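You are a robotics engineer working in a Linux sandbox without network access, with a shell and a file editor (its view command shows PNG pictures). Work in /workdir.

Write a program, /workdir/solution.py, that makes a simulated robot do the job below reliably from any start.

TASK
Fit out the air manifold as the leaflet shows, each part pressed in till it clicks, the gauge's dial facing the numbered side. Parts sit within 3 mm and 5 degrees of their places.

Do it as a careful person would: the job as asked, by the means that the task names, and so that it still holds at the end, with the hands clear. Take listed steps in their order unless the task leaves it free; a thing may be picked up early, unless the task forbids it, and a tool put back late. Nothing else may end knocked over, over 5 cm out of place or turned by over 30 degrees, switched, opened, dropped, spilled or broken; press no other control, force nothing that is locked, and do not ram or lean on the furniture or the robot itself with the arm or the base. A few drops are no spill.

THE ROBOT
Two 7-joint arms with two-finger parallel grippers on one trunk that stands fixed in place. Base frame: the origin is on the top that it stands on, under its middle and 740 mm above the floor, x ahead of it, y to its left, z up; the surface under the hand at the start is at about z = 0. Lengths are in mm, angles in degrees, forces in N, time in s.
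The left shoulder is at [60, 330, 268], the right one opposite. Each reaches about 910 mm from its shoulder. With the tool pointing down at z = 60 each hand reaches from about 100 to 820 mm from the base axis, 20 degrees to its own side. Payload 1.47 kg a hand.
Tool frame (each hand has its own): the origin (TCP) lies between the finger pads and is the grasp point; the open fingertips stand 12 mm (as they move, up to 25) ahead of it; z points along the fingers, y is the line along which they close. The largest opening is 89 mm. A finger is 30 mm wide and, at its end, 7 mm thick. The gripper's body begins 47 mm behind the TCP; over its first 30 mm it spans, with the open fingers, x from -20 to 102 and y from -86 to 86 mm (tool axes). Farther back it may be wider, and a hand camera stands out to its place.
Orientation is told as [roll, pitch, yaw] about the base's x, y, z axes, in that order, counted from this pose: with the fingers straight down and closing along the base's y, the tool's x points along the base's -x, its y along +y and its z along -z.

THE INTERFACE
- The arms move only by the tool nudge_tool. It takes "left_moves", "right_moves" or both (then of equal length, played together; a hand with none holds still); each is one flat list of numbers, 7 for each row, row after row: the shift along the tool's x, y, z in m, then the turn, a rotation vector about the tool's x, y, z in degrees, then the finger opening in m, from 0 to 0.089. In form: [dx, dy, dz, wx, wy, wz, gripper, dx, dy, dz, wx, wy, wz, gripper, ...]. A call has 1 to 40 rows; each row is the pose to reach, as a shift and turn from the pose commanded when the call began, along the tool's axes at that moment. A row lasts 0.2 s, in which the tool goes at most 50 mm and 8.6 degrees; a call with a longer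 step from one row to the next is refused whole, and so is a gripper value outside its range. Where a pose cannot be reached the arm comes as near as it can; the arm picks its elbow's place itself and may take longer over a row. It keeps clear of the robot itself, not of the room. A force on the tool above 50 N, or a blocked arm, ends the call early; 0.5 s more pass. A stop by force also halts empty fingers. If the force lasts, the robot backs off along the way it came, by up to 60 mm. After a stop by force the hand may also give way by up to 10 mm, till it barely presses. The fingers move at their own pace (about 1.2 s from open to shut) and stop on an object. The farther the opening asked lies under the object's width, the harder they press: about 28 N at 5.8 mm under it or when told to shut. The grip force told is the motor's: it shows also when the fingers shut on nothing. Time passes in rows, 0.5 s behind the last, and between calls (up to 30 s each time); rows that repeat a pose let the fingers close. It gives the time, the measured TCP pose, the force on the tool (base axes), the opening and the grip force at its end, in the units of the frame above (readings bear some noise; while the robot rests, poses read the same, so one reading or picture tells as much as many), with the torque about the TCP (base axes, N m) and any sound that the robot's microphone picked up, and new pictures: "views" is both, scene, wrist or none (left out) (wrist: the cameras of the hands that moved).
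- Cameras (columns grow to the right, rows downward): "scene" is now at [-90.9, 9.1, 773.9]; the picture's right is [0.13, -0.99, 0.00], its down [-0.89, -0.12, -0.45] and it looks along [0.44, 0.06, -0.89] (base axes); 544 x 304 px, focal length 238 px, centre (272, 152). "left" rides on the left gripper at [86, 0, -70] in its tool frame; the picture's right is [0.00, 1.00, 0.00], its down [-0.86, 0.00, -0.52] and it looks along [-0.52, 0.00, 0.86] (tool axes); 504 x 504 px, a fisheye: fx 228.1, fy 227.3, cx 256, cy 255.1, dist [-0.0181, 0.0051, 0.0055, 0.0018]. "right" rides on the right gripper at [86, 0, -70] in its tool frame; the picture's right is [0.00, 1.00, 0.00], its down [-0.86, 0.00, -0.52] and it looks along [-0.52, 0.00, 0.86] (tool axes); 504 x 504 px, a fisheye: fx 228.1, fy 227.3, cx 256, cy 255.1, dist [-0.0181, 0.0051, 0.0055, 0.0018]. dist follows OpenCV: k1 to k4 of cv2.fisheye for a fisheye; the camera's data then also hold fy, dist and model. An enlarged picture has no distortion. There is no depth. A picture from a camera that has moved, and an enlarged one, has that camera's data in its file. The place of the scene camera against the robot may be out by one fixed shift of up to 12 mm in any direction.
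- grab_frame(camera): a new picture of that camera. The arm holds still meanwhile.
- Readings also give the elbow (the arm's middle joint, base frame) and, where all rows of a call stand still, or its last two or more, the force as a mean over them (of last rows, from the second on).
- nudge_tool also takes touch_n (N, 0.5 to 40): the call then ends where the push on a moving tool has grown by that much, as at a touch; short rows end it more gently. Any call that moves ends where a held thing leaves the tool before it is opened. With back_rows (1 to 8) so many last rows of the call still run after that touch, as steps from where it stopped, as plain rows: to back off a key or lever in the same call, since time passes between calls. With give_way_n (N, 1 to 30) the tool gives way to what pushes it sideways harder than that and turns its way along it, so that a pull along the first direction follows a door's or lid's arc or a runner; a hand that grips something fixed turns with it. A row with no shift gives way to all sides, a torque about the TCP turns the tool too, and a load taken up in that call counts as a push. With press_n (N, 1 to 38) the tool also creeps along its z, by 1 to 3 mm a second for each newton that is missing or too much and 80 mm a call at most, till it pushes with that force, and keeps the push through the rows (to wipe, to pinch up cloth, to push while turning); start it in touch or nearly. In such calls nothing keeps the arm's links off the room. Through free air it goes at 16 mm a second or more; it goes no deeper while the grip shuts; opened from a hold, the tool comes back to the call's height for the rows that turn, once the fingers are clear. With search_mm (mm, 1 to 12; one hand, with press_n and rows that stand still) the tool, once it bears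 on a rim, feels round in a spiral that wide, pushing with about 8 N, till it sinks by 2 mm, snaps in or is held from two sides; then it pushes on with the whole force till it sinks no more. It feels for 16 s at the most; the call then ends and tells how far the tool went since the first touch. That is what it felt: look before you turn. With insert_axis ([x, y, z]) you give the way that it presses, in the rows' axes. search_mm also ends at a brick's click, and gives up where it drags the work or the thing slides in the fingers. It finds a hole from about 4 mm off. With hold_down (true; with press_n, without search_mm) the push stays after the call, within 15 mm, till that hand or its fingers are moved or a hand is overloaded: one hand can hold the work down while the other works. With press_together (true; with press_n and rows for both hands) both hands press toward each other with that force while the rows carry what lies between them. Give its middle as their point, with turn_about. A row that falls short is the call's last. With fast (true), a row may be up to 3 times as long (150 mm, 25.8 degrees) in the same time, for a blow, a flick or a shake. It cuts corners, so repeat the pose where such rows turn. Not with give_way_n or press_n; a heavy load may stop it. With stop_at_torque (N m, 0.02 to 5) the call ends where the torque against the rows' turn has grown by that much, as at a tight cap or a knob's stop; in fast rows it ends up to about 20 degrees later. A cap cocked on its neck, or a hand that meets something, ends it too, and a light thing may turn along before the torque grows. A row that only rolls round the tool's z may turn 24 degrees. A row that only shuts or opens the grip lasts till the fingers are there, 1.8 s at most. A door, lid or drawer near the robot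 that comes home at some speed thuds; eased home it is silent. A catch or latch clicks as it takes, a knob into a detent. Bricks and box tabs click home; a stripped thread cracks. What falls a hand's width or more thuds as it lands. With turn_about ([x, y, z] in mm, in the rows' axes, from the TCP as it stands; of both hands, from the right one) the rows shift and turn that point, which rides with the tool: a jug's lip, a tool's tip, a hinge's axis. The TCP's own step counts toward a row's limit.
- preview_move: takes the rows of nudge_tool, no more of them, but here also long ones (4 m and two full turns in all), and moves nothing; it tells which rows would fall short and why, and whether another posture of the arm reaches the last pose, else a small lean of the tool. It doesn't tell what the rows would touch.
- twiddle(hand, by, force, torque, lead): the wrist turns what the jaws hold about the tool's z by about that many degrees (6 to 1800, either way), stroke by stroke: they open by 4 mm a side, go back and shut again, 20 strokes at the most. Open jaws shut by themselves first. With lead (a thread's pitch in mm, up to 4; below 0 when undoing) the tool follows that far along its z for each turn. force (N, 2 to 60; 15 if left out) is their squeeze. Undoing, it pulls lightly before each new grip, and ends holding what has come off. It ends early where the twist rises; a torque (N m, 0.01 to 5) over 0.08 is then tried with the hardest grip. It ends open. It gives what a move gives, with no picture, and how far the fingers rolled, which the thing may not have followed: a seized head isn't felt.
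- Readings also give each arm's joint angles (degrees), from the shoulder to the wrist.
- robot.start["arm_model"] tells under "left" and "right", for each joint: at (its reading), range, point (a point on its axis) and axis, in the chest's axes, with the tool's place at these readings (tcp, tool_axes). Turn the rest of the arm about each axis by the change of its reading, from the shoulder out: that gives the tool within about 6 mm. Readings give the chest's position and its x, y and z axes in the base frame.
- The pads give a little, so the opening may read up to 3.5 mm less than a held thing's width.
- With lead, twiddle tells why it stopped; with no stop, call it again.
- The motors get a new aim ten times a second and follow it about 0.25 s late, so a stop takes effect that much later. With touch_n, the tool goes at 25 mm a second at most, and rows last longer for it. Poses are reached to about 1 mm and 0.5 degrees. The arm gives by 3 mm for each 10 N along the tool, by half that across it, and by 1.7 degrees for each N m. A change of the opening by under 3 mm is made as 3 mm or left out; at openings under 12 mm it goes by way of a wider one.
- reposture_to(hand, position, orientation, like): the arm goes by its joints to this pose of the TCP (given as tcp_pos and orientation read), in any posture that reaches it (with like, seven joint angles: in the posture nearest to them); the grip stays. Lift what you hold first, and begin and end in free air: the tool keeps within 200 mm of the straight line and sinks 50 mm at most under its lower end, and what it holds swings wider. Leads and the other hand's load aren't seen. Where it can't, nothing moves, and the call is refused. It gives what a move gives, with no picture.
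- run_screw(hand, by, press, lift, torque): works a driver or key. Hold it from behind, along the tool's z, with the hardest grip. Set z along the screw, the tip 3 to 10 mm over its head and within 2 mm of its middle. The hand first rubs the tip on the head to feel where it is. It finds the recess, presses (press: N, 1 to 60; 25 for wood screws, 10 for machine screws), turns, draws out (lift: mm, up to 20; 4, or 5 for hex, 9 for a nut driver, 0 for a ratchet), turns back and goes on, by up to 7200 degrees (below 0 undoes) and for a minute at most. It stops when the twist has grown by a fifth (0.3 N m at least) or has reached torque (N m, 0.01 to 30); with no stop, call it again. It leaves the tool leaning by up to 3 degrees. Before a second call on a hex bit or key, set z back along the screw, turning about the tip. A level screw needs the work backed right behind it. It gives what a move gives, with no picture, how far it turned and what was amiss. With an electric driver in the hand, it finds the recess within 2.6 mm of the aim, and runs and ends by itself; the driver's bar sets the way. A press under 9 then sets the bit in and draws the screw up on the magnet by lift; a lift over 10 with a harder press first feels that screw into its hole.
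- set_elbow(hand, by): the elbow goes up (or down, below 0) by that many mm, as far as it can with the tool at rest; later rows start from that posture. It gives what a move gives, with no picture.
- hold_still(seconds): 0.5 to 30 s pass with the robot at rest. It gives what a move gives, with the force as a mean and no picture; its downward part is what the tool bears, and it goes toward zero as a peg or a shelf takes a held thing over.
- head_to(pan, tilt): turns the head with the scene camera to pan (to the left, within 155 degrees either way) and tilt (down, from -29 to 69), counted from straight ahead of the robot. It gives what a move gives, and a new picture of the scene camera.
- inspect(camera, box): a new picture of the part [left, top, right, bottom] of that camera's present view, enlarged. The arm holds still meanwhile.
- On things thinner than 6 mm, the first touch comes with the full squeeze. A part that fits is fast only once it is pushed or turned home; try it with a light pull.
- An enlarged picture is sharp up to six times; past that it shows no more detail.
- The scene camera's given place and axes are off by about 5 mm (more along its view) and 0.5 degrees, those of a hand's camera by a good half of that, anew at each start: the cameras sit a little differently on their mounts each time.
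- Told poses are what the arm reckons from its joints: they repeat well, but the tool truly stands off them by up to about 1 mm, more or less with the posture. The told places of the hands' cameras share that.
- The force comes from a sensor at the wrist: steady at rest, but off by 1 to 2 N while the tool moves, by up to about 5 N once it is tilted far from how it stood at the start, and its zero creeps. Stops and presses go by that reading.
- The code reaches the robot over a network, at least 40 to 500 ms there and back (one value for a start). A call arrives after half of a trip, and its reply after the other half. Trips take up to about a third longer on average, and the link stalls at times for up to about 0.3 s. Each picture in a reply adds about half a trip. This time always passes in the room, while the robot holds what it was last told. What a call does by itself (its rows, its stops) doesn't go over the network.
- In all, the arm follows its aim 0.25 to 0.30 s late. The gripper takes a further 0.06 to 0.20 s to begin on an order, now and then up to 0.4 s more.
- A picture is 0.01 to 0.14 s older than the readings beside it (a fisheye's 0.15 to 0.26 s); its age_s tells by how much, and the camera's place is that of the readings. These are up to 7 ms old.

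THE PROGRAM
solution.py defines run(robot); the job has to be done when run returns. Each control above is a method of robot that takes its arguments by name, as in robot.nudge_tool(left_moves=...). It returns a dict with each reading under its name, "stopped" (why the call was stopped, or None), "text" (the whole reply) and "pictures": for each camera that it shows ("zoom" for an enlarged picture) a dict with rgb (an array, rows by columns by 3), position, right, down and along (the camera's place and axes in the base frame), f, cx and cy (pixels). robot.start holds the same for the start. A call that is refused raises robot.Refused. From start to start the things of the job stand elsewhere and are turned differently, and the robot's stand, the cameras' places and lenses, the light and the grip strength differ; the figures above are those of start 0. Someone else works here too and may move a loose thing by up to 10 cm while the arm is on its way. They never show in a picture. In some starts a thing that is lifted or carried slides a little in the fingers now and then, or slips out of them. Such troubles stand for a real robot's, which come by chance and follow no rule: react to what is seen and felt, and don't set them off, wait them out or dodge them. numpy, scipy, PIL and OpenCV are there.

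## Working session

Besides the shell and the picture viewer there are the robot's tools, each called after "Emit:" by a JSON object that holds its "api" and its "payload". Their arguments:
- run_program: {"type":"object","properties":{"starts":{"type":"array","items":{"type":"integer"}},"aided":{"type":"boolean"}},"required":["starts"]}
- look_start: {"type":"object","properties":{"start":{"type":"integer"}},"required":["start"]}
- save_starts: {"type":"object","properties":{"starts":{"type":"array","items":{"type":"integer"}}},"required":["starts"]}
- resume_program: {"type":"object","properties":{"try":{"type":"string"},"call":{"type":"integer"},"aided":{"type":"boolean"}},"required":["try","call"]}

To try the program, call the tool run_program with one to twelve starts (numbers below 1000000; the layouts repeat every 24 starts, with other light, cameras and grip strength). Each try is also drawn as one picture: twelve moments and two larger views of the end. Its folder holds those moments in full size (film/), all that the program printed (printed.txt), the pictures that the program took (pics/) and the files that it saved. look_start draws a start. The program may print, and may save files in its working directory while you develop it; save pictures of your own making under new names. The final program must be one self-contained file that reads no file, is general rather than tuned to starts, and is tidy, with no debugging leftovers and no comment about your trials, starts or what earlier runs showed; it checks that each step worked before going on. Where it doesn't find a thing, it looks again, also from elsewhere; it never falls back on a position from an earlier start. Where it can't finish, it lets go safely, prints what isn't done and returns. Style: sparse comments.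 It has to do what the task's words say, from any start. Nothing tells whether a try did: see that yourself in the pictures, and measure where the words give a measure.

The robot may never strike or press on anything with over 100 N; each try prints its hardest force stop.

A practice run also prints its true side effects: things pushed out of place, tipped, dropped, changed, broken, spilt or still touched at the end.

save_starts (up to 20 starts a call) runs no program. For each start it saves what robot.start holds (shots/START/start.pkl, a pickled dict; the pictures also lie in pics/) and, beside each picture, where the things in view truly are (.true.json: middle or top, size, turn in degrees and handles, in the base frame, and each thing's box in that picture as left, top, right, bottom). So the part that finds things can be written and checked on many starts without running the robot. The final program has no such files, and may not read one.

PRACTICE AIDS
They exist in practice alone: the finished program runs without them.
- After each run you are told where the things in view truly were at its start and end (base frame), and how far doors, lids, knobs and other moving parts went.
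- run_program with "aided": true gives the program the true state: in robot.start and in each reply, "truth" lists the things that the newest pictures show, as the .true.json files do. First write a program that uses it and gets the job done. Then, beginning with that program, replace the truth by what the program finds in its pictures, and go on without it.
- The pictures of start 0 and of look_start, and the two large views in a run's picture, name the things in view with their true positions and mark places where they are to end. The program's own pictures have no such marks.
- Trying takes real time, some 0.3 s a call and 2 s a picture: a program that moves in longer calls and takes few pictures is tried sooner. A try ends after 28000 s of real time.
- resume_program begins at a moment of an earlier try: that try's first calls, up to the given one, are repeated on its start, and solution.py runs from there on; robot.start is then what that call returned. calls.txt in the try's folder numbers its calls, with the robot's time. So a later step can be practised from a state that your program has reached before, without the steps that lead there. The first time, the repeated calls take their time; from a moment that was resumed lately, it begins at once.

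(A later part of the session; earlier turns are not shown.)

```bash
cd /workdir; cat src/d_wfind.py src/d_xroom.py
```

```text
# ---------------------------------------------------------------- finding things

BOARD = 16.0  # the height of the kit boards
RESTING, FALLEN, LEANING = range(3)  # which poses a search tries


def headings(kind, rest, step):
    """The rest pose turned all ways that look different."""
    alike = abs(rest[2, 2]) > 0.99 and kind is not GAUGE
    return [pose(R=turn(EZ * yaw)) @ rest for yaw in ([0] if alike else np.arange(0, 360, step))]


def promising(view, paint, area, step, tile=50):
    """Tiles of the places on the table that show both the paint and sharp edges."""
    shrink, edges, paints = view.maps(area.mean(0), step)
    pixels = (view.project(area + 10 * EZ)[:, None] + 0.5) / shrink - 0.5
    spread = max(4, 6 / (shrink * view.grain(area.mean(0))))
    colour, busy = (np.concatenate([sample(image, some)[:, 0] for some in np.array_split(pixels, 8) if len(some)])
                    for image in (blur(paints[paint], spread), blur(norm(edges[..., :2]), spread)))
    area = area[(colour > (0.45 if paint == STEEL else 0.12)) & (busy > 0.2)]
    tiles = np.round(area[:, :2] / tile) @ (1, 1000)
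    return [area[tiles == t] for t in np.unique(tiles) if (tiles == t).sum() * step ** 2 > 30]


def fit(views, kind, poses, freedom):
    """Refines each pose and returns the best as a part."""
    fits = [refine(views, kind.bodies, T, np.diag(freedom), centre=kind.middle) for T in poses]
    return Part(kind, *max(fits, key=lambda f: f[1]))


def close_fit(views, kind, poses, freedom):
    """Like `fit`, but a doubtful result is tried again, tipped in all directions."""
    part = fit(views, kind, poses, freedom)
    if part.score > 0.75:
        return part
    top = part.middle() + EZ * 0.8 * (part.middle()[2] - part.lowest())
    poses = [nudged(part.T, np.r_[0, 0, 0, 13 * heading(towards)], top) for towards in range(0, 360, 45)]
    tipped = fit(views, kind, poses, (2, 2, 1, 6, 6, 4))
    log("   tipped", round(part.score, 2), round(tipped.score, 2))  #DEV
    return tipped if tipped.score > max(part.score + 0.1, 0.5) else part


def leanings(kind):
    """The ways in which a part may lean on something."""
    poses = [lying(tilt, 0, kind.length / 2, roll) for tilt in range(20, 161, 20)
             for roll in ((-120, -90, -60, 60, 90, 120) if kind is GAUGE else (0,))]
    return [shifted(T, -EZ * apply(T, kind.skin)[:, 2].min()) for T in poses]


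def spot(view, kind, area, step, effort):
    """Whatever looks like this kind of part within an area of the table."""
    rests = leanings(kind) if effort == LEANING else kind.rests + kind.upsets * (effort == FALLEN)
    freedom = (3, 3, 3, 6, 6, 6) if effort == LEANING else (3, 3, 1, 3, 3, 6)
    mark = kind.skin[np.abs(kind.skin[:, 2] - (12 if kind is GAUGE else 0.7 * kind.length)) < 5].mean(0)
    parts = []
    for tile in promising(view, kind.paint, area, step):
        for rest in rests:
            poses = [shifted(T, -apply(T, mark) * (1, 1, 0)) for T in headings(kind, rest, 6 * step)]
            high = apply(rest, mark)[2]
            levels = (0.0, BOARD) if effort == FALLEN and high < 20 else (0.0,)
            offsets = np.vstack([view.on_level(view.project(tile + 10 * EZ), high + z) - high * EZ for z in levels])
            found = [(score, T) for score, T in search(view, kind.bodies, poses, offsets, step, 6) if score > 0.2]
            while found:
                score, first = found[0]
                middle = apply(first, kind.middle)
                same = [norm(apply(T, kind.middle) - middle) < 12 for _, T in found]
                tries = [T for (_, T), s in zip(found, same) if s][:3]
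                if kind is HOSE_TAIL:
                    tries += [nudged(T, np.r_[0, 0, 0, 0, 0, 180], middle) for T in tries]
                part = fit([view], kind, tries, freedom)
                if 1.5 < angle(part.T[:3, 2], EZ) < 10 and part.score > 0.3:
                    part = max(part, fit([view], kind, [straightened(part, 10)], freedom), key=lambda p: p.score)
                part.T = shifted(part.T, unit(view.eye - middle) * max(0, -part.lowest()))
                part.coarse, part.fine = score, part.score  #DEV
                part.score *= np.sqrt(score) * (0.93 if effort == LEANING else 1)
                part.resting = any(rest is T for T in kind.rests) and middle[2] < apply(rest, kind.middle)[2] + 1
                parts.append(part)
                found = [f for f, s in zip(found, same) if not s]
    kept, taken = [], np.zeros(view.usable.shape, np.float32)
    for part in sorted(parts, key=lambda p: -p.score):
        skin = apply(part.T, kind.skin)
        if sample(taken, view.project(skin)[None]).mean() < 0.3:
            kept.append(part)
            taken[view.outline(skin)] = 1
    return kept


def held_pose(view, part, width, offsets, settle, rise, up):
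    """The pose of a held part, which may have slid or turned between the pads; all is told in the tool frame.
    `settle` puts a supposed pose at its height, and `rise` is the doubt about that height."""
    kind, before, grip = part.kind, part.T, EZ * (tip_depth(width) - 6)
    step, held = norm(offsets[1] - offsets[0]), apply(inverse(before), grip)
    firm, loose = np.diag([1, 1, rise, 0.3, 0.3, 1]), np.diag([1, 1, rise, 1.5, 3.6, 1])
    poses = [settle(nudged(before, np.r_[0, 0, 0, tilt * EY], grip)) for tilt in range(-32, 33, 4)]
    slides = np.arange(-8, 8.1, step)[:, None] * up * (1, 0, 1)
    tries = [(T, firm) for _, T in search(view, kind.bodies, [settle(before)], offsets, step, 4)]
    tries += [(settle(T), firm) for T in (before, search(view, kind.bodies, [before], slides, step)[0][1])]
    tries += [(T, loose) for _, T in search(view, kind.bodies, poses, offsets, step, 5)]
    fits = [refine([view], kind.bodies, T, freedom, centre=held) for T, freedom in tries]
    heights = [apply(inverse(T), features(kind.bodies, T, view.eye).edges)[:, 2] for T, _ in fits]
    shown = np.array([1 + np.sum(z < (34 if kind is GAUGE else 99)) for z in heights])  # a dial tells no tilt
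    merits = (np.array([score for _, score in fits]) - 0.2) * shown / shown.max()
    for i, (T, _) in enumerate(fits):
        shift = apply(T, held) - grip
        merits[i] -= 0.004 * norm(shift) + min(0.018 * norm(np.cross(shift, up)), 0.1)
        merits[i] -= min(0.012 * angle(T[:3, 2], before[:3, 2]), 0.05)
    T, score = fits[merits.argmax()]
    log("in hand", kind.name, apply(T, kind.middle) - part.middle(), turn_vector(T[:3, :3] @ before[:3, :3].T), round(score, 2), np.round(np.array(merits) * 100).astype(int))  #DEV
    return T if score > 0.36 else settle(before)


def distinct(parts):
    """Of the parts that were seen at the same place, only the best fitting."""
    kept = []
    for part in sorted(parts, key=lambda p: -p.score):
        if all(min(box.distance(part.middle()) for box in k.kind.boxes(k.T)) > 2 for k in kept):
            kept.append(part)
    return kept


def straightened(part, within=4.0):
    """The pose of a part, set exactly upright if it stands nearly so."""
    axis = part.T[:3, 2] * np.sign(part.T[2, 2])
    if angle(axis, EZ) > within:
        return part.T
    top = apply(part.T, EZ * part.kind.length * (part.T[2, 2] > 0) * 0.8)
    return nudged(part.T, np.r_[0, 0, 0, turn_vector(swing(axis, EZ))], top)


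def flat(T):
    return pose(T[:3, 3] * (1, 1, 0), turn(EZ * yaw_of(T[:3, 0])))


def block_places(view):
    """Rough poses of the block in a distant view, the likeliest first."""
    area = grid(240, 640, 5) + (330, 0, 0)
    found = []
    for tile in promising(view, RED, area, 5, 200):
        offsets = view.on_level(view.project(tile + 10 * EZ), BLOCK_TOP) - BLOCK_TOP * EZ
        found += search(view, BLOCK, [pose(R=turn(EZ * yaw)) for yaw in range(0, 180, 4)], offsets, 5)
    return sorted(found, key=lambda f: -f[0])


def fit_block(view, near, half, bodies=BLOCK):
    """The block's pose and score in a close view, searched around a rough pose."""
    poses = [near @ pose(R=turn(EZ * yaw)) for yaw in np.arange(-(half // 5), half // 5 + 1) * 1.5]
    T = search(view, bodies, poses, grid(half, half, 2), 2)[0][1]
    fits = [refine([view], bodies, T @ pose(R=turn(EZ * flip)), np.diag([3, 3, 4, 0.5, 0.5, 2]), 3, EZ * BLOCK_TOP)
            for flip in (0, 180)]
    return max(fits, key=lambda f: f[1])


def calibrate(sightings):
    """How each camera truly sits on its gripper, and where the block is, from (hand, tool pose, view, block pose)."""
    marks = np.array([(x, y, BLOCK_TOP) for x in (-80, 0, 80) for y in (-15, 15)], float)
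    names = sorted({name for name, *_ in sightings})
    first = flat(sightings[0][3])

    def unpack(x):
        corrections = {name: nudged(np.eye(4), c, CAMERA[:3, 3]) for name, c in zip(names, x[3:].reshape(-1, 6))}
        return corrections, nudged(first, np.r_[x[:2], 0, 0, 0, x[2]], first[:3, 3])

    def misses(x):
        corrections, block = unpack(x)
        apart = [(view.project(apply(tool @ inverse(corrections[name]) @ inverse(tool) @ block, marks))
                  - view.project(apply(seen, marks))).ravel() * view.grain(block[:3, 3]) / 0.3
                 for name, tool, view, seen in sightings]
        return np.concatenate(apart + [(x[3:].reshape(-1, 6) / (3, 3, 3, 0.4, 0.4, 0.4)).ravel()])

    result = least_squares(misses, np.zeros(3 + 6 * len(names)), loss="soft_l1", f_scale=3)
    return *unpack(result.x), 0.3 * np.sqrt(np.mean(result.fun ** 2))


def stereo(a, b, size=560, f=230.0):
    """The points in space that two views, a short way apart, agree on."""
    along = unit(b.eye - a.eye)
    facing = axes(a.T[:3, 2] - along * (a.T[:3, 2] @ along), along)
    rays = np.dstack([*(np.mgrid[:size, :size][::-1] - size / 2) / f, np.ones((size, size))]) @ facing.T
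    images, usable = [], []
    for view in (a, b):
        pixels = view.project(view.eye + 100 * rays)
        grey = sample(view.shade.mean(2), pixels)
        images.append(np.clip((blur(grey, 0.8) - blur(grey, 4)) * 400, -128, 127))
        usable.append(cv2.erode(sample(view.usable, pixels), np.ones((15, 15))) > 0.9)
    matcher = cv2.StereoSGBM_create(20, 64, 7, 200, 800, 1, 0, 25, 30, 1)
    shift = matcher.compute(*(np.pad(image + 128, ((0, 0), (84, 0))).astype("u1") for image in images))[:, 84:] / 16
    columns = np.clip(np.arange(size) - shift, 0, size - 1).round().astype(int)
    own, twin = images[0], np.take_along_axis(images[1], columns, 1)
    good = (shift > 20) & usable[0] & np.take_along_axis(usable[1], columns, 1)
    good &= blur(np.abs(cv2.Sobel(own, -1, 1, 0)), 1.5) > 64
    good &= blur(own * twin, 3) > 0.85 * np.sqrt(blur(own * own, 3) * blur(twin * twin, 3))
    return a.eye + rays[good] * (f * norm(b.eye - a.eye) / shift[good])[:, None]


def standing_cards(points):
    """A box for each broad, tall thing among the points, reaching down to the table and back behind its face."""
    points = points[(points[:, 2] > 55) & (points[:, 0] > 380) & (np.abs(points[:, :2]) < 1200).all(1)]
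    cells = tuple((points[:, :2] // 10 + 120).astype(int).T)
    count = np.zeros((241, 241), np.float32)
    np.add.at(count, cells, 1)
    labels = cv2.connectedComponents(cv2.dilate((count > 5).astype("u1"), np.ones((3, 3))))[1]
    boxes = []
    for label in range(1, labels.max() + 1):
        own = face = points[labels[cells] == label]
        if (count[labels == label] > 5).sum() < 30:
            continue
        for _ in range(5):
            middle, normal = face.mean(0), np.linalg.eigh(np.cov(face.T))[1][:, 0]
            off = np.abs((own - middle) @ normal)
            face = own[off < max(3 * np.median(off), 5)]
        normal = normal * np.sign(normal[2] - normal[0])
        T = pose(middle, axes(normal, np.cross(EZ, normal)))
        left, right = np.percentile(apply(inverse(T), face)[:, 0], (0.2, 99.8))
        foot = -middle[2] / max(T[2, 1], 0.3)
        boxes.append(slab(T @ pose(((left + right) / 2, foot + 140, 0)), (right - left) / 2 + 4, 165, -150, 3))
    return boxes


# ---------------------------------------------------------------- what is known of the room

def unmeasured_cards(y):
    """Boxes for any leaflets that may stand at the back of the table, within 2 m of this y."""
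    return [slab(pose((1000, y, 0)), 520, 2000, 0, 160), slab(pose((1000, y, 0)), 470, 2000, 0, 280)]


class Room:
    CORNER = np.array([-150.0, -800.0, 0.0])

    def __init__(self):
        self.trunk, self.keep_out, self.walls, self.fitted, self.loose = [], [], [], [], []
        self.cards = unmeasured_cards(0)
        self.block = self.middle = None
        self.first_views, self.first_parts, self.missed = [], [], []
        self.clutter = np.ones((900, 2000), bool)  # the table in 1 mm cells: not known to be bare

    def port(self, number, height):
        """The pose of a part in a port; a gauge so placed faces the numbered side."""
        return self.block @ pose((PORTS[number - 1], 0, height), turn(EZ * 180))

    def block_bodies(self):
        bodies = list(BLOCK)
        for kind, number in self.fitted:
            for body in kind.bodies:
                bodies.append(copy.copy(body))
                bodies[-1].T = inverse(self.block) @ self.port(number, kind.seat) @ body.T
        return bodies

    def fixtures(self):
        boxes = self.trunk + self.cards + self.walls + [slab(pose((1210, 0, 0)), 500, 2000, 0, 2000)]
        if self.block is not None:
            boxes += [slab(self.block, 102, 22.5, 0, BLOCK_TOP), slab(self.block, 102, 36, 0, 5),
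                      slab(self.block @ pose((-104, 0, 0)), 5, 9, 0, 28)]
        return boxes + [box for kind, number in self.fitted for box in kind.boxes(self.port(number, kind.seat))]

    def things(self, but=None):
        parts = [part for part in self.loose if part is not but and part.score > 0.45]
        return self.fixtures() + self.keep_out + [box for part in parts for box in part.kind.boxes(part.T)]

    def boxes(self):
        """What a travelling arm stays out of: the known things, and a layer for all the others."""
        if self.middle is None:
            return self.fixtures() + [slab(pose(), 2000, 2000, -200, 115)]
        beside = [slab(pose((0, self.middle + side * 1430, 0)), 2000, 1000, 0, 115) for side in (1, -1)]
        return self.things() + beside + [slab(pose(), 2000, 2000, -200, 55)]

    def find(self, view, kind, middle, half, step, effort):
        """The parts of one kind that a view shows around a point of the table."""
        area = grid(half, half, step) + middle * (1, 1, 0)
        ground = np.c_[area + 3 * EZ, np.zeros(len(area))]
        area = area[(box_gap(ground[:, None], self.fixtures(), 5.0) > 1) & (area[:, 0] > -60)]
        area = area[view.sees(area + 9 * EZ)] if len(area) else area
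        parts = spot(view, kind, area, step, effort) if len(area) else []
        return [part for part in parts if part.resting or not self.foreign(part)]

    def foreign(self, part):
        """Whether something of this colour, and no part of the job, lay there from the start."""
        place = part.middle()
        if any(norm((place - p)[:2]) < 25 for p in self.first_parts):
            return False
        spots = apply(part.T, part.kind.skin)
        for view in self.first_views:
            if view.sees(spots).all():
                shrink, _, paints = view.maps(place, 2.0)
                if sample(paints[part.kind.paint], (view.project(spots)[None] + 0.5) / shrink - 0.5).mean() > 0.15:
                    return True
        return False

    def misses(self, part):
        """How often a close look has failed to find such a part at its place."""
        return sum(p.kind is part.kind and norm((p.middle() - part.middle())[:2]) < 25 for p in self.missed)

    def note_clutter(self, view, middle, half, but=None):
        edges = view.sharp_edges()
        if but:
            for radius, low, high in but.kind.solids:
                skin = but.kind.skin[(but.kind.skin[:, 2] > low - 0.5) & (but.kind.skin[:, 2] < high + 0.5)]
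                edges[view.outline((apply(but.T, skin)[:, None] + 2.5 * heading(np.arange(0, 360, 45))).reshape(-1, 3))] = 0
        cells = np.round(grid(half, half, 1) + middle * (1, 1, 0) - self.CORNER)
        cells = cells[((cells[:, :2] >= 0) & (cells[:, :2] < self.clutter.shape)).all(1)]
        cells = cells[view.sees(cells + self.CORNER + 9 * EZ)]
        column, row = view.project(cells + self.CORNER + 9 * EZ).round().astype(int).T
        width = max(1, int(round(0.8 / view.grain(middle))))
        self.clutter[tuple(cells[:, :2].astype(int).T)] = cv2.dilate(edges.astype("u1"), np.ones((width, width)))[row, column]

    def mark_clutter(self, place, half):
        x, y = np.round(place - self.CORNER)[:2].astype(int)
        self.clutter[max(0, x - half):x + half, max(0, y - half):y + half] = True

    def elbow_room(self, points):
        """How far each point is, seen from above, from anything that lies on the table."""
        free = cv2.distanceTransform((~self.clutter).astype("u1"), cv2.DIST_L2, 5)
        cells = np.clip(np.round(points - self.CORNER)[..., :2], 0, np.subtract(free.shape, 1)).astype(int)
        return free[cells[..., 0], cells[..., 1]]


# ---------------------------------------------------------------- grasps

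# `use` is "head" for a hold that can insert the part, "stem" for one that can hand it over, else "move".
Grasp = namedtuple("Grasp", "T width opening use cost")


def centred(kind, T, width):
    """A part's pose in the tool frame once the pads have closed on it."""
    axis = T[:3, 2]
    if abs(axis[1]) > 0.8:
        return shifted(T, -apply(T, kind.middle)[1] * EY)
    held = np.array([0, 0, tip_depth(width) - 6])
    pivot = T[:3, 3] + axis * np.clip((held - T[:3, 3]) @ axis, 0, kind.length)
    R = swing(axis, axis * (1, 0, 1))
    if kind is GAUGE and abs(T[1, 1]) > 0.8:
        R = swing(R @ T[:3, 1], EY * np.sign(T[1, 1])) @ R
    elif kind is GAUGE and width > 30:
        pivot, R = apply(T @ DIAL, 10 * EZ), np.eye(3)
    return pose(pivot * (1, 0, 1) + R @ (T[:3, 3] - pivot), R @ T[:3, :3])


def grasp_at(tip, R, width, use, cost, floor=2.0):
    """Grasps with the middle of the fingertips at `tip`, raised to keep their corners off the table."""
    grasps = []
    for gap, extra in ((5.0, 0.0), (2.5, 1.5)):
        sag = PAD * abs(R[2, 0]) + (width / 2 + gap + 7) * abs(R[2, 1])
        raised = tip + EZ * max(0.0, floor + sag - tip[2])
        grasps.append(Grasp(pose(raised - tip_depth(width) * R[:, 2], R), width, width + 2 * gap, use, cost + extra))
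    return grasps


def end_grasps(part):
    """Holds along the axis of a part that stands on one of its ends."""
    kind, T = part.kind, part.T
    upright = T[2, 2] > 0
    depth, width = (kind.hold, kind.width) if upright else (min(kind.neck - 2, 15), 2 * kind.solids[0][0])
    down = -T[:3, 2] * np.sign(T[2, 2])
    rolls = (0, 180) if kind is GAUGE else range(0, 360, 15)
    grasps = []
    for roll in rolls:
        R = axes(down, T[:3, :3] @ heading(roll))
        for aside, tilt, higher in ((0, 0, 0), (4, 0, 0), (-4, 0, 0), (9, 0, 0), (-9, 0, 0), (0, 0, 3.5),
                                    (0, 15, 0), (0, -15, 0), (0, 30, 0), (0, -30, 0), (3, 43, 0), (5, 52, 0)):
            use = ("head" if upright else "stem") if abs(aside) < 5 and not tilt and angle(down, -EZ) < 8 else "move"
            tip = apply(T, EZ * depth) + aside * R[:, 0] - higher * down
            grasps += grasp_at(tip, R @ turn(EY * tilt), width, use, abs(aside) / 2 + abs(tilt) / 6 + 2 * higher)
    return grasps


def side_grasps(part):
    """Holds from above on a part that lies on its side."""
    kind, T = part.kind, part.T
    (stem, _, neck), (head, shoulder, length) = kind.solids[0], kind.solids[-1]
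    thickest = max(r for r, _, _ in kind.solids)
    reach = min(neck - 4, kind.hold - 4)
    holds = [(reach - PAD, 0, 2 * stem, "stem", 0), (reach - PAD - 5, 0, 2 * stem, "stem", 3)]
    if kind is GAUGE and abs(T[2, 1]) > 0.7:
        holds += [(54.5, yaw, 39.2, "move", 0) for yaw in range(-45, 46, 15)]
    elif kind is GAUGE:
        holds += [(54.5, 0, kind.width, "move", 0)]
    else:
        holds += [(length / 2, 0, 2 * thickest, "move", 0), (length + 3, 0, 2 * head, "move", 2)]
        holds += [(length / 2, 90, length, "move", 3)]
    grasps = []
    for height, yaw, width, use, cost in holds:
        middle = apply(T, EZ * height)
        for flip in (0, 180):
            level = axes(-EZ, heading(yaw_of(T[:3, 2]) + yaw + flip))
            for tilt, lean, aside in ((0, 0, 0), (12, 0, 0), (-12, 0, 0), (0, 14, 0), (0, -14, 0), (0, 0, 9), (0, 0, -9),
                                      (30, 0, 0), (-30, 0, 0), (43, 0, 0), (52, 0, 0), (30, 14, 0), (30, -14, 0)):
                R = level @ turn(EY * tilt) @ turn(EX * lean)
                towards_camera = T[:3, 2] @ R[:, 0] > 0 > T[:3, 2] @ R[:, 2] + 0.05
                if (not aside or yaw == 90 or width > 30) and (use == "move" or abs(tilt) < 20 and not towards_camera):
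                    deep = apply(T, EZ * np.clip(height, 0, length))[2] - middle[2] - (2.5 if width > 30 else 6.5)
                    tip = middle - deep * R[:, 2] + aside * R[:, 0]
                    grasps += grasp_at(tip, R, width, use, cost + abs(tilt) / 4 + abs(lean) / 3 + abs(aside) / 4)
    return grasps


def free_grasps(part, room, seen):
    """The grasps that keep clear of the room, with what they risk added to their cost."""
    grasps = end_grasps(part) if abs(part.T[2, 2]) > 0.75 else side_grasps(part)
    poses = np.array([g.T for g in grasps])
    fingers = np.array([apply(g.T, finger_spheres(g.opening)[:, :3]) for g in grasps])
    fingers = np.dstack([fingers, np.broadcast_to(finger_spheres(0)[:, 3], fingers.shape[:2])])
    things = room.things(part)
    finger_gap = box_gap(fingers, things, 4.0)
    palm_gap = np.minimum(box_gap(carried(poses, PALM), things + [slab(pose(), 2000, 2000, -200, 24)], 25.0),
                          box_gap(carried(poses @ pose((0, 0, -40)), PALM), things, 25.0))
    risk = np.maximum(0, 1 - finger_gap / 4) * 8 + np.maximum(0, 1 - palm_gap / 25) ** 2 * 12
    if seen:
        swept = np.array([apply(g.T, [(x, y * g.opening / 2, tip_depth(g.opening))
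                                      for x in np.linspace(-14, 14, 11) for y in np.linspace(-1, 1, 11)]) for g in grasps])
        swept = np.concatenate([fingers, np.dstack([swept, np.zeros(swept.shape[:2])])], 1)
        above = np.maximum(0, swept[..., 2] - BOARD)
        room_left = np.hypot(room.elbow_room(swept[..., :3]), 2 * above) - swept[..., 3]
        risk += np.clip(1 - room_left.min(1) / 5, 0, 2) * 6 + np.minimum((room_left < 1).sum(1), 40) * 1.5
    for T in part.spoiled:
        risk += 25 * np.exp(-(norm(poses[:, :3, 3] - T[:3, 3]) / 5) ** 2 - (1 - np.abs(poses[:, :3, 1] @ T[:3, 1])) * 25)
    return [g._replace(cost=g.cost + r) for g, r, a, b in zip(grasps, risk, finger_gap, palm_gap) if a > 0 and b > 5]
```

```bash
cd /workdir; cat src/e_hand.py
```

```text
# ---------------------------------------------------------------- moving one hand

class Hand:
    """One arm with its gripper and camera, kept clear of the room and of its partner."""

    def __init__(self, robot, name, room):
        self.robot, self.name, self.room = robot, name, room
        self.arm = Arm(robot.start["arm_model"][name], pose(robot.start["chest position"]))
        self.side = np.sign(self.arm.shoulder[1])
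        self.partner = self.load = self.rests = None
        self.clicked = False
        self.correction, self.tint = np.eye(4), None
        self.lens = robot.start["pictures"][name]
        self.random = np.random.default_rng(1)
        self._read(robot.start)
        self.aim, self.opening = self.T, min(self.width, 89.0)
        self.refuge = self.T  # the free pose from which the present straight moves began
        spheres = np.concatenate(self.body(), 1)[0]
        self.span = (self.side * spheres[:, 1] + spheres[:, 3]).max() + 35

    def _read(self, reply):
        turned = Rotation.from_euler("xyz", reply[self.name + "_orientation"], degrees=True).as_matrix()
        self.T = pose(reply[self.name + "_tcp_pos"], turned @ DOWN)
        self.q = np.array(reply[self.name + "_joint angles"], float)
        self.width = reply[self.name + "_grip_width"]
        self.force = np.array(reply[self.name + "_force"], float)

    def call(self, control, **arguments):
        try:
            reply = getattr(self.robot, control)(**arguments)
        except self.robot.Refused as refusal:
            raise Refusal(f"{control} was refused: {refusal}") from None
        for hand in (self, self.partner):
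            if hand.name + "_orientation" in reply:
                hand._read(reply)
        self.clicked |= any(line.startswith("heard") and ("snap" in line or "click" in line)
                            for line in reply["text"].splitlines())
        for hand in (self, self.partner):
            if hand.load and hand.width < hand.opening + 1.5:
                part, hand.load, self.aim = hand.load, None, self.T
                raise Lost(f"the {part.kind.name} slipped out of the {hand.name} hand", apply(hand.T, part.middle()))
        return reply

    # Clearances

    def tool_spheres(self, opening=None, stride=1):
        spheres = [PALM, finger_spheres(self.width if opening is None else opening)[::-stride]]
        return np.vstack(spheres + ([self.load.spheres()] if self.load else []))

    def body(self, q=None):
        """The spheres of the links and of the tool in a posture, by default the present one."""
        links = self.arm.link_spheres(self.arm.frames((self.q if q is None else q)[None]))
        return np.concatenate(links, 1), carried((self.T if q is None else self.arm.fk(q))[None], self.tool_spheres())

    def arm_gap(self, Q, partner_q=None):
        """The least gap around the links, less what the controller keeps free; the tool's own is judged elsewhere."""
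        frames = self.arm.frames(Q)
        links = self.arm.link_spheres(frames)
        tool = carried(frames[:, 6] @ self.arm.tool, self.tool_spheres(stride=4))
        outer = np.concatenate(links[2:], 1)
        partner_links, partner_tool = self.partner.body(partner_q)
        robot = [sphere_gap(np.concatenate(links[:4], 1), tool),
                 sphere_gap(np.concatenate(links[:2], 1), np.concatenate(links[4:], 1)),
                 sphere_gap(outer, np.concatenate([partner_links, partner_tool[:, :len(PALM)]], 1)),
                 sphere_gap(tool, partner_links)]
        room = np.minimum(box_gap(outer, self.room.boxes(), 60.0), box_gap(links[1], self.room.walls, 60.0))
        return np.minimum(room, np.min(robot, 0) - 16)

    def tool_gap(self, T):
        tool = carried(T, self.tool_spheres())
        return np.minimum(box_gap(tool, self.room.boxes()), sphere_gap(tool, self.partner.body()[1]))

    def _slack(self, Q):
        return np.minimum(self.arm_gap(Q), self.tool_gap(self.arm.frames(Q)[:, 6] @ self.arm.tool)) - 18

    # Planning

    def postures(self, ways, costs, partner_q=None, seeds=6):
        """Ranks postures from which the tool can follow one of the ways, each a few poses in a row."""
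        if not len(ways):
            return []
        ways = np.asarray(ways)
        starts = np.concatenate([self.arm.seeds(ways[:, 0], seeds), np.tile(self.q, (len(ways), 1, 1))], 1)
        index = np.repeat(np.arange(len(ways)), seeds + 1)
        begin = Q = starts.reshape(-1, 7)
        worst = np.zeros(len(Q))
        for step in range(ways.shape[1]):
            after, good = self.arm.ik(ways[index, step], Q)
            if step == 0:
                begin = after
            else:
                good &= np.abs(after - Q).max(1) < 40
            Q, begin, index, worst = after[good], begin[good], index[good], worst[good]
            if not len(Q):
                return []
            worst = np.maximum(worst, self._strain(Q, partner_q))
        total = np.asarray(costs)[index] + worst + np.abs(begin - self.q).max(1) / 60
        return [Plan(total[i], index[i], begin[i]) for i in np.argsort(total) if np.isfinite(total[i])]

    def prospect(self, ways, costs):
        """The cost of the best way once the partner has gone to rest."""
        plans = self.postures(ways, costs, self.partner.rests[0])
        return plans[0].cost if plans else np.inf

    def _strain(self, Q, partner_q):
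        gap = self.arm_gap(Q, partner_q)
        spare = np.minimum(Q - self.arm.low, self.arm.high - Q)
        spare[:, 3] = np.minimum(spare[:, 3] + 8, Q[:, 3] - 20)
        strain = (np.maximum(0, 1 - spare / 30) ** 2).sum(1) * 12 + np.clip(1 - Q[:, 5] / 25, 0, 1.2) * 4
        strain += np.maximum(0, -55 - Q[:, 1]) / 4 + np.maximum(0, np.abs(Q[:, 2]) - 60) / 15
        return np.where(gap > 10, strain + np.maximum(0, 1 - gap / 50) ** 2 * 14, np.inf)

    def choose_rests(self):
        """Searches for postures that keep the arm back and aside from where its partner works."""
        usual = np.array([70, -20, -100, 110, -15, 100, 0])
        inward, Q = unit([1, -self.side, 0]), usual[None]
        for spread in (35, 20, 10):
            Q = Q[self.random.integers(len(Q), size=600)] + self.random.normal(0, spread, (600, 7))
            Q = np.clip(Q, self.arm.low + 20, self.arm.high - 20)
            frames = self.arm.frames(Q)
            T = frames[:, 6] @ self.arm.tool
            spheres = np.concatenate(self.arm.link_spheres(frames)[1:] + [carried(T, self.tool_spheres(stride=8))], 1)
            reach = ((spheres[..., :3] - self.arm.shoulder) @ inward + spheres[..., 3]).max(1)
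            gap = np.minimum(box_gap(spheres[:, 8:], self.room.boxes()), self.arm_gap(Q))
            costs = reach / 12 + norm(Q - usual) / 12 + np.maximum(0, 30 - gap)
            costs += np.maximum(0, np.abs(T[:, 2, 3] - 430) - 70) / 5 + np.maximum(0, -200 - spheres[..., 0].min(1)) / 5
            costs += np.maximum(0, np.abs(spheres[..., 1]).max(1) - 640) / 10
            Q = Q[np.argsort(costs)[:6]]
        self.rests = Q

    def _route(self, goal):
        """Lazy search for a chain of straight joint moves through postures drawn around the direct one."""
        nodes = np.array([self.q, goal])
        ends = np.minimum(self._slack(nodes) - 2, 0)

        def free(a, b):
            Q = np.linspace(nodes[a], nodes[b], int(np.abs(nodes[b] - nodes[a]).max() / 1.5) + 3)
            near = np.abs(Q[:, None] - nodes[:2]).max(-1) < 15
            need = (near * ends).min(1)
            return all((self._slack(Q[s]) >= need[s]).all() for s in (slice(2, None, 8), slice(None)))

        for spread in (0, 12, 25, 45, 70):
            if spread:
                share = self.random.choice([0, 0, 0.3, 0.5, 0.7, 1, 1], (200, 1))
                drawn = self.q + share * (goal - self.q) + self.random.normal(0, spread, (200, 7))
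                drawn = np.clip(drawn, self.arm.low + 12, self.arm.high - 12)
                nodes = np.vstack([nodes[:2], nodes[2::3], drawn[self._slack(drawn) > 8]])
            apart = norm((nodes[:, None] - nodes) * (1, 1, 0.8, 0.8, 0.5, 0.5, 0.3)) + 10
            queue, came_from, tests = [(0.0, 0.0, 0, 0)], {}, 0
            while queue and tests < 350 and 1 not in came_from:
                _, length, node, before = heapq.heappop(queue)
                if node in came_from:
                    continue
                tests += 1
                if node == 0 or free(before, node):
                    came_from[node] = before
                    for n in range(len(nodes)):
                        if n not in came_from:
                            further = length + apart[node, n]
                            heapq.heappush(queue, (further + 1.5 * apart[n, 1], further, n, node))
            if 1 in came_from:
                path = [1]
                while came_from[path[-1]]:
                    path.append(came_from[path[-1]])
                return nodes[path[::-1]]
        raise Trouble("no free way for the arm")

    # Moves

    def travel(self, goal):
        for corner in self._route(goal):
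            path = self.arm.frames(np.linspace(self.q, corner, 9))[:, 6] @ self.arm.tool
            legs = max((np.abs(corner - self.q) / (60, 45, 70, 55, 80, 70, 180)).max(),
                       norm(np.diff(path[:, :3, 3], axis=0)).sum() / 350)
            for q in np.linspace(self.q, corner, int(legs) + 2)[1:]:
                self._leg(q, 2)

    def _leg(self, q, splits):
        before = self.q
        try:
            blocked = self._reposture(q)
        except Refusal:
            if not splits:
                raise
            self._leg((self.q + q) / 2, splits - 1)
            return self._leg(q, 0)
        if blocked:
            self._reposture(before)
        if blocked or np.abs(self.q - q).max() > 30:
            raise Trouble("the arm did not get where it was sent")

    def _reposture(self, q):
        T = self.arm.fk(q)
        angles = Rotation.from_matrix(T[:3, :3] @ DOWN).as_euler("xyz", degrees=True)
        self.refuge = None
        reply = self.call("reposture_to", hand=self.name, position=T[:3, 3].tolist(), orientation=angles.tolist(),
                          like=q.tolist())
        self._arrive(T, reply)
        self.refuge = self.aim
        return reply["stopped"]

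    def go(self, ways, costs):
        """Travels to the first pose of the best way that the arm can follow; returns that way's index."""
        failed, plans = [], self.postures(ways, costs)
        for plan in plans:
            fresh = all(np.abs(plan.q - f.q).max() > 15 for f in failed) and [f.way for f in failed].count(plan.way) < 2
            if fresh and len(failed) < 6 and plan.cost < plans[0].cost + 12:
                with excused():
                    self.travel(plan.q)
                    if len(ways[plan.way]) == 1 or self._can_follow(ways[plan.way][1:]):
                        return plan.way
                failed.append(plan)
        raise Trouble(f"the {self.name} hand cannot get there")

    def _row(self, T):
        change = inverse(self.aim) @ T
        return np.r_[change[:3, 3] / 1000, turn_vector(change[:3, :3])]

    def _can_follow(self, poses):
        rows = [float(v) for T in poses for v in (*self._row(T), self.opening / 1000)]
        return "fall short" not in self.call("preview_move", **{self.name + "_moves": rows})["text"]

    def _arrive(self, T, reply):
        self.aim = T if not reply["stopped"] and norm(T[:3, 3] - self.T[:3, 3]) < 2 else self.T

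    def move(self, T, step=25.0, rest=1, **options):
        """One straight move of the tool; returns the reply."""
        row = self._row(T)
        count = int(max(1, np.ceil(norm(row[:3]) * 1000 / step), np.ceil(norm(row[3:]) / 6)))
        rows = [float(v) for i in range(1, count + rest + 1) for v in (*row * min(i / count, 1), self.opening / 1000)]
        reply = self.call("nudge_tool", **{self.name + "_moves": rows}, **options)
        self._arrive(T, reply)
        return reply

    def slide(self, T):
        """A straight move that has to arrive."""
        for _ in range(2):
            stopped = self.move(T)["stopped"]
            if not stopped and norm(self.T[:3, 3] - T[:3, 3]) < 2.5:
                return
            if stopped or norm(self.force) > 8:
                break
        raise Trouble(f"the {self.name} hand was held up")

    def withdraw(self, T=None):
        """Slides straight to a free pose, by default the one that the hand came from; else up, or backwards."""
        T = self.refuge if T is None else T
        if T is None or norm(T[:3, 3] - self.T[:3, 3]) < 3:
            return
        self.refuge = T
        for goal in (T, shifted(self.T, EZ * max(T[2, 3] - self.T[2, 3], 20)), self.T @ pose((0, 0, -60))):
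            if not self.move(goal)["stopped"] and norm(self.T[:3, 3] - goal[:3, 3]) < 12:
                self.refuge = self.aim
                return
        self.refuge = None
        raise Trouble(f"the {self.name} hand was held up")

    def feel(self, T, force, step=4.0):
        """Moves slowly towards the pose till it touches something; returns how far it stopped short."""
        way = unit(T[:3, 3] - self.T[:3, 3])
        self.move(T, step=step, touch_n=force)
        self.aim = self.T
        return float((T[:3, 3] - self.T[:3, 3]) @ way)

    def _bear_down(self, **options):
        self.call("nudge_tool", **{self.name + "_moves": [0, 0, 0, 0, 0, 0, self.opening / 1000] * 6},
                  insert_axis=(-self.T[2, :3]).tolist(), **options)
        self.aim = self.T
        log("   bear", options, self.T[:3, 3], self.force, self.clicked)  #DEV

    def seek(self, force, width):
        """Feels round for the hole under the held part, then pushes the part in."""
        self._bear_down(press_n=force, search_mm=width)

    def press(self, force):
        """Pushes straight down, giving way sideways, and eases off again. Returns the height that it sank to."""
        self._bear_down(press_n=force, give_way_n=3)
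        lowest = self.T
        self.move(shifted(lowest, EZ * YIELD * max(self.force[2], 0)), step=4.0, give_way_n=2)
        self.aim = self.T
        return lowest[2, 3]

    def grip(self, opening):
        opening = float(np.clip(opening, 0, 89))
        rows = 2 + int(abs(opening - self.width) / 20)
        self.opening = opening
        self.move(self.aim, rest=rows)

    def take(self, kind, T, width):
        """Closes on a part that lies at this pose between the fingers."""
        self.grip(width - 7)
        log("   take", kind.name, width, self.width, self.force)  #DEV
        if not width - 3.8 < self.width < 1.1 * width + 1.3:
            raise Trouble(f"the {kind.name} is not between the fingers")
        self.load = Part(kind, centred(kind, inverse(self.T) @ T, self.width))

    def let_go(self, gap=3.5):
        self.load = None
        self.grip(self.width + 1 + 2 * gap)

    def park(self):
        for q in self.rests:
            if np.abs(self.rests - self.q).max(1).min() > 15:
                with excused():
                    self.travel(q)
        if np.abs(self.rests - self.q).max(1).min() > 15:
            raise Trouble(f"the {self.name} arm cannot get out of the way")

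    # Pictures

    def look(self, middle, half, frame=np.eye(4)):
        """An enlarged picture that takes in `half` mm on all sides of a place, its camera told in a given frame."""
        middle = apply(inverse(self.T @ CAMERA), middle)
        p = middle + half * heading(np.arange(0, 360, 45)) @ axes(middle, EX).T
        pixels = unit(p[:, :2]) * np.radians(angle(p, EZ))[:, None] * self.lens["f"] + (self.lens["cx"], self.lens["cy"])
        size = len(self.lens["rgb"])
        half = np.clip(np.ptp(pixels, axis=0).max() / 2, size / 12, size / 2)
        middle = np.clip((pixels.min(0) + pixels.max(0)) / 2, half, size - half)
        reply = self.call("inspect", camera=self.name, box=[int(round(v)) for v in (*middle - half, *middle + half)])
        return View(reply["pictures"]["zoom"], inverse(frame) @ self.T @ self.correction @ inverse(self.T), self.tint)

    def mask(self, view):
        """Marks what the robot itself hides in a view."""
        for hand in (self, self.partner):
            links, tool = hand.body()
            view.hide(links[0])
            if hand is not self:
                view.hide(tool[0] + (0, 0, 0, 6))
        for finger in np.split(finger_spheres(self.width), 2):
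            corners = finger[:, None, :3] + (finger[:, None, 3:] + 2) * np.vstack([np.eye(3), -np.eye(3)])
            view.usable[view.outline(apply(self.T, corners.reshape(-1, 3)))] = 0
        view.usable[view.outline(apply(self.T, [(x, y, -45) for x in (-30, 26) for y in (-60, 60)]))] = 0
        return view
```

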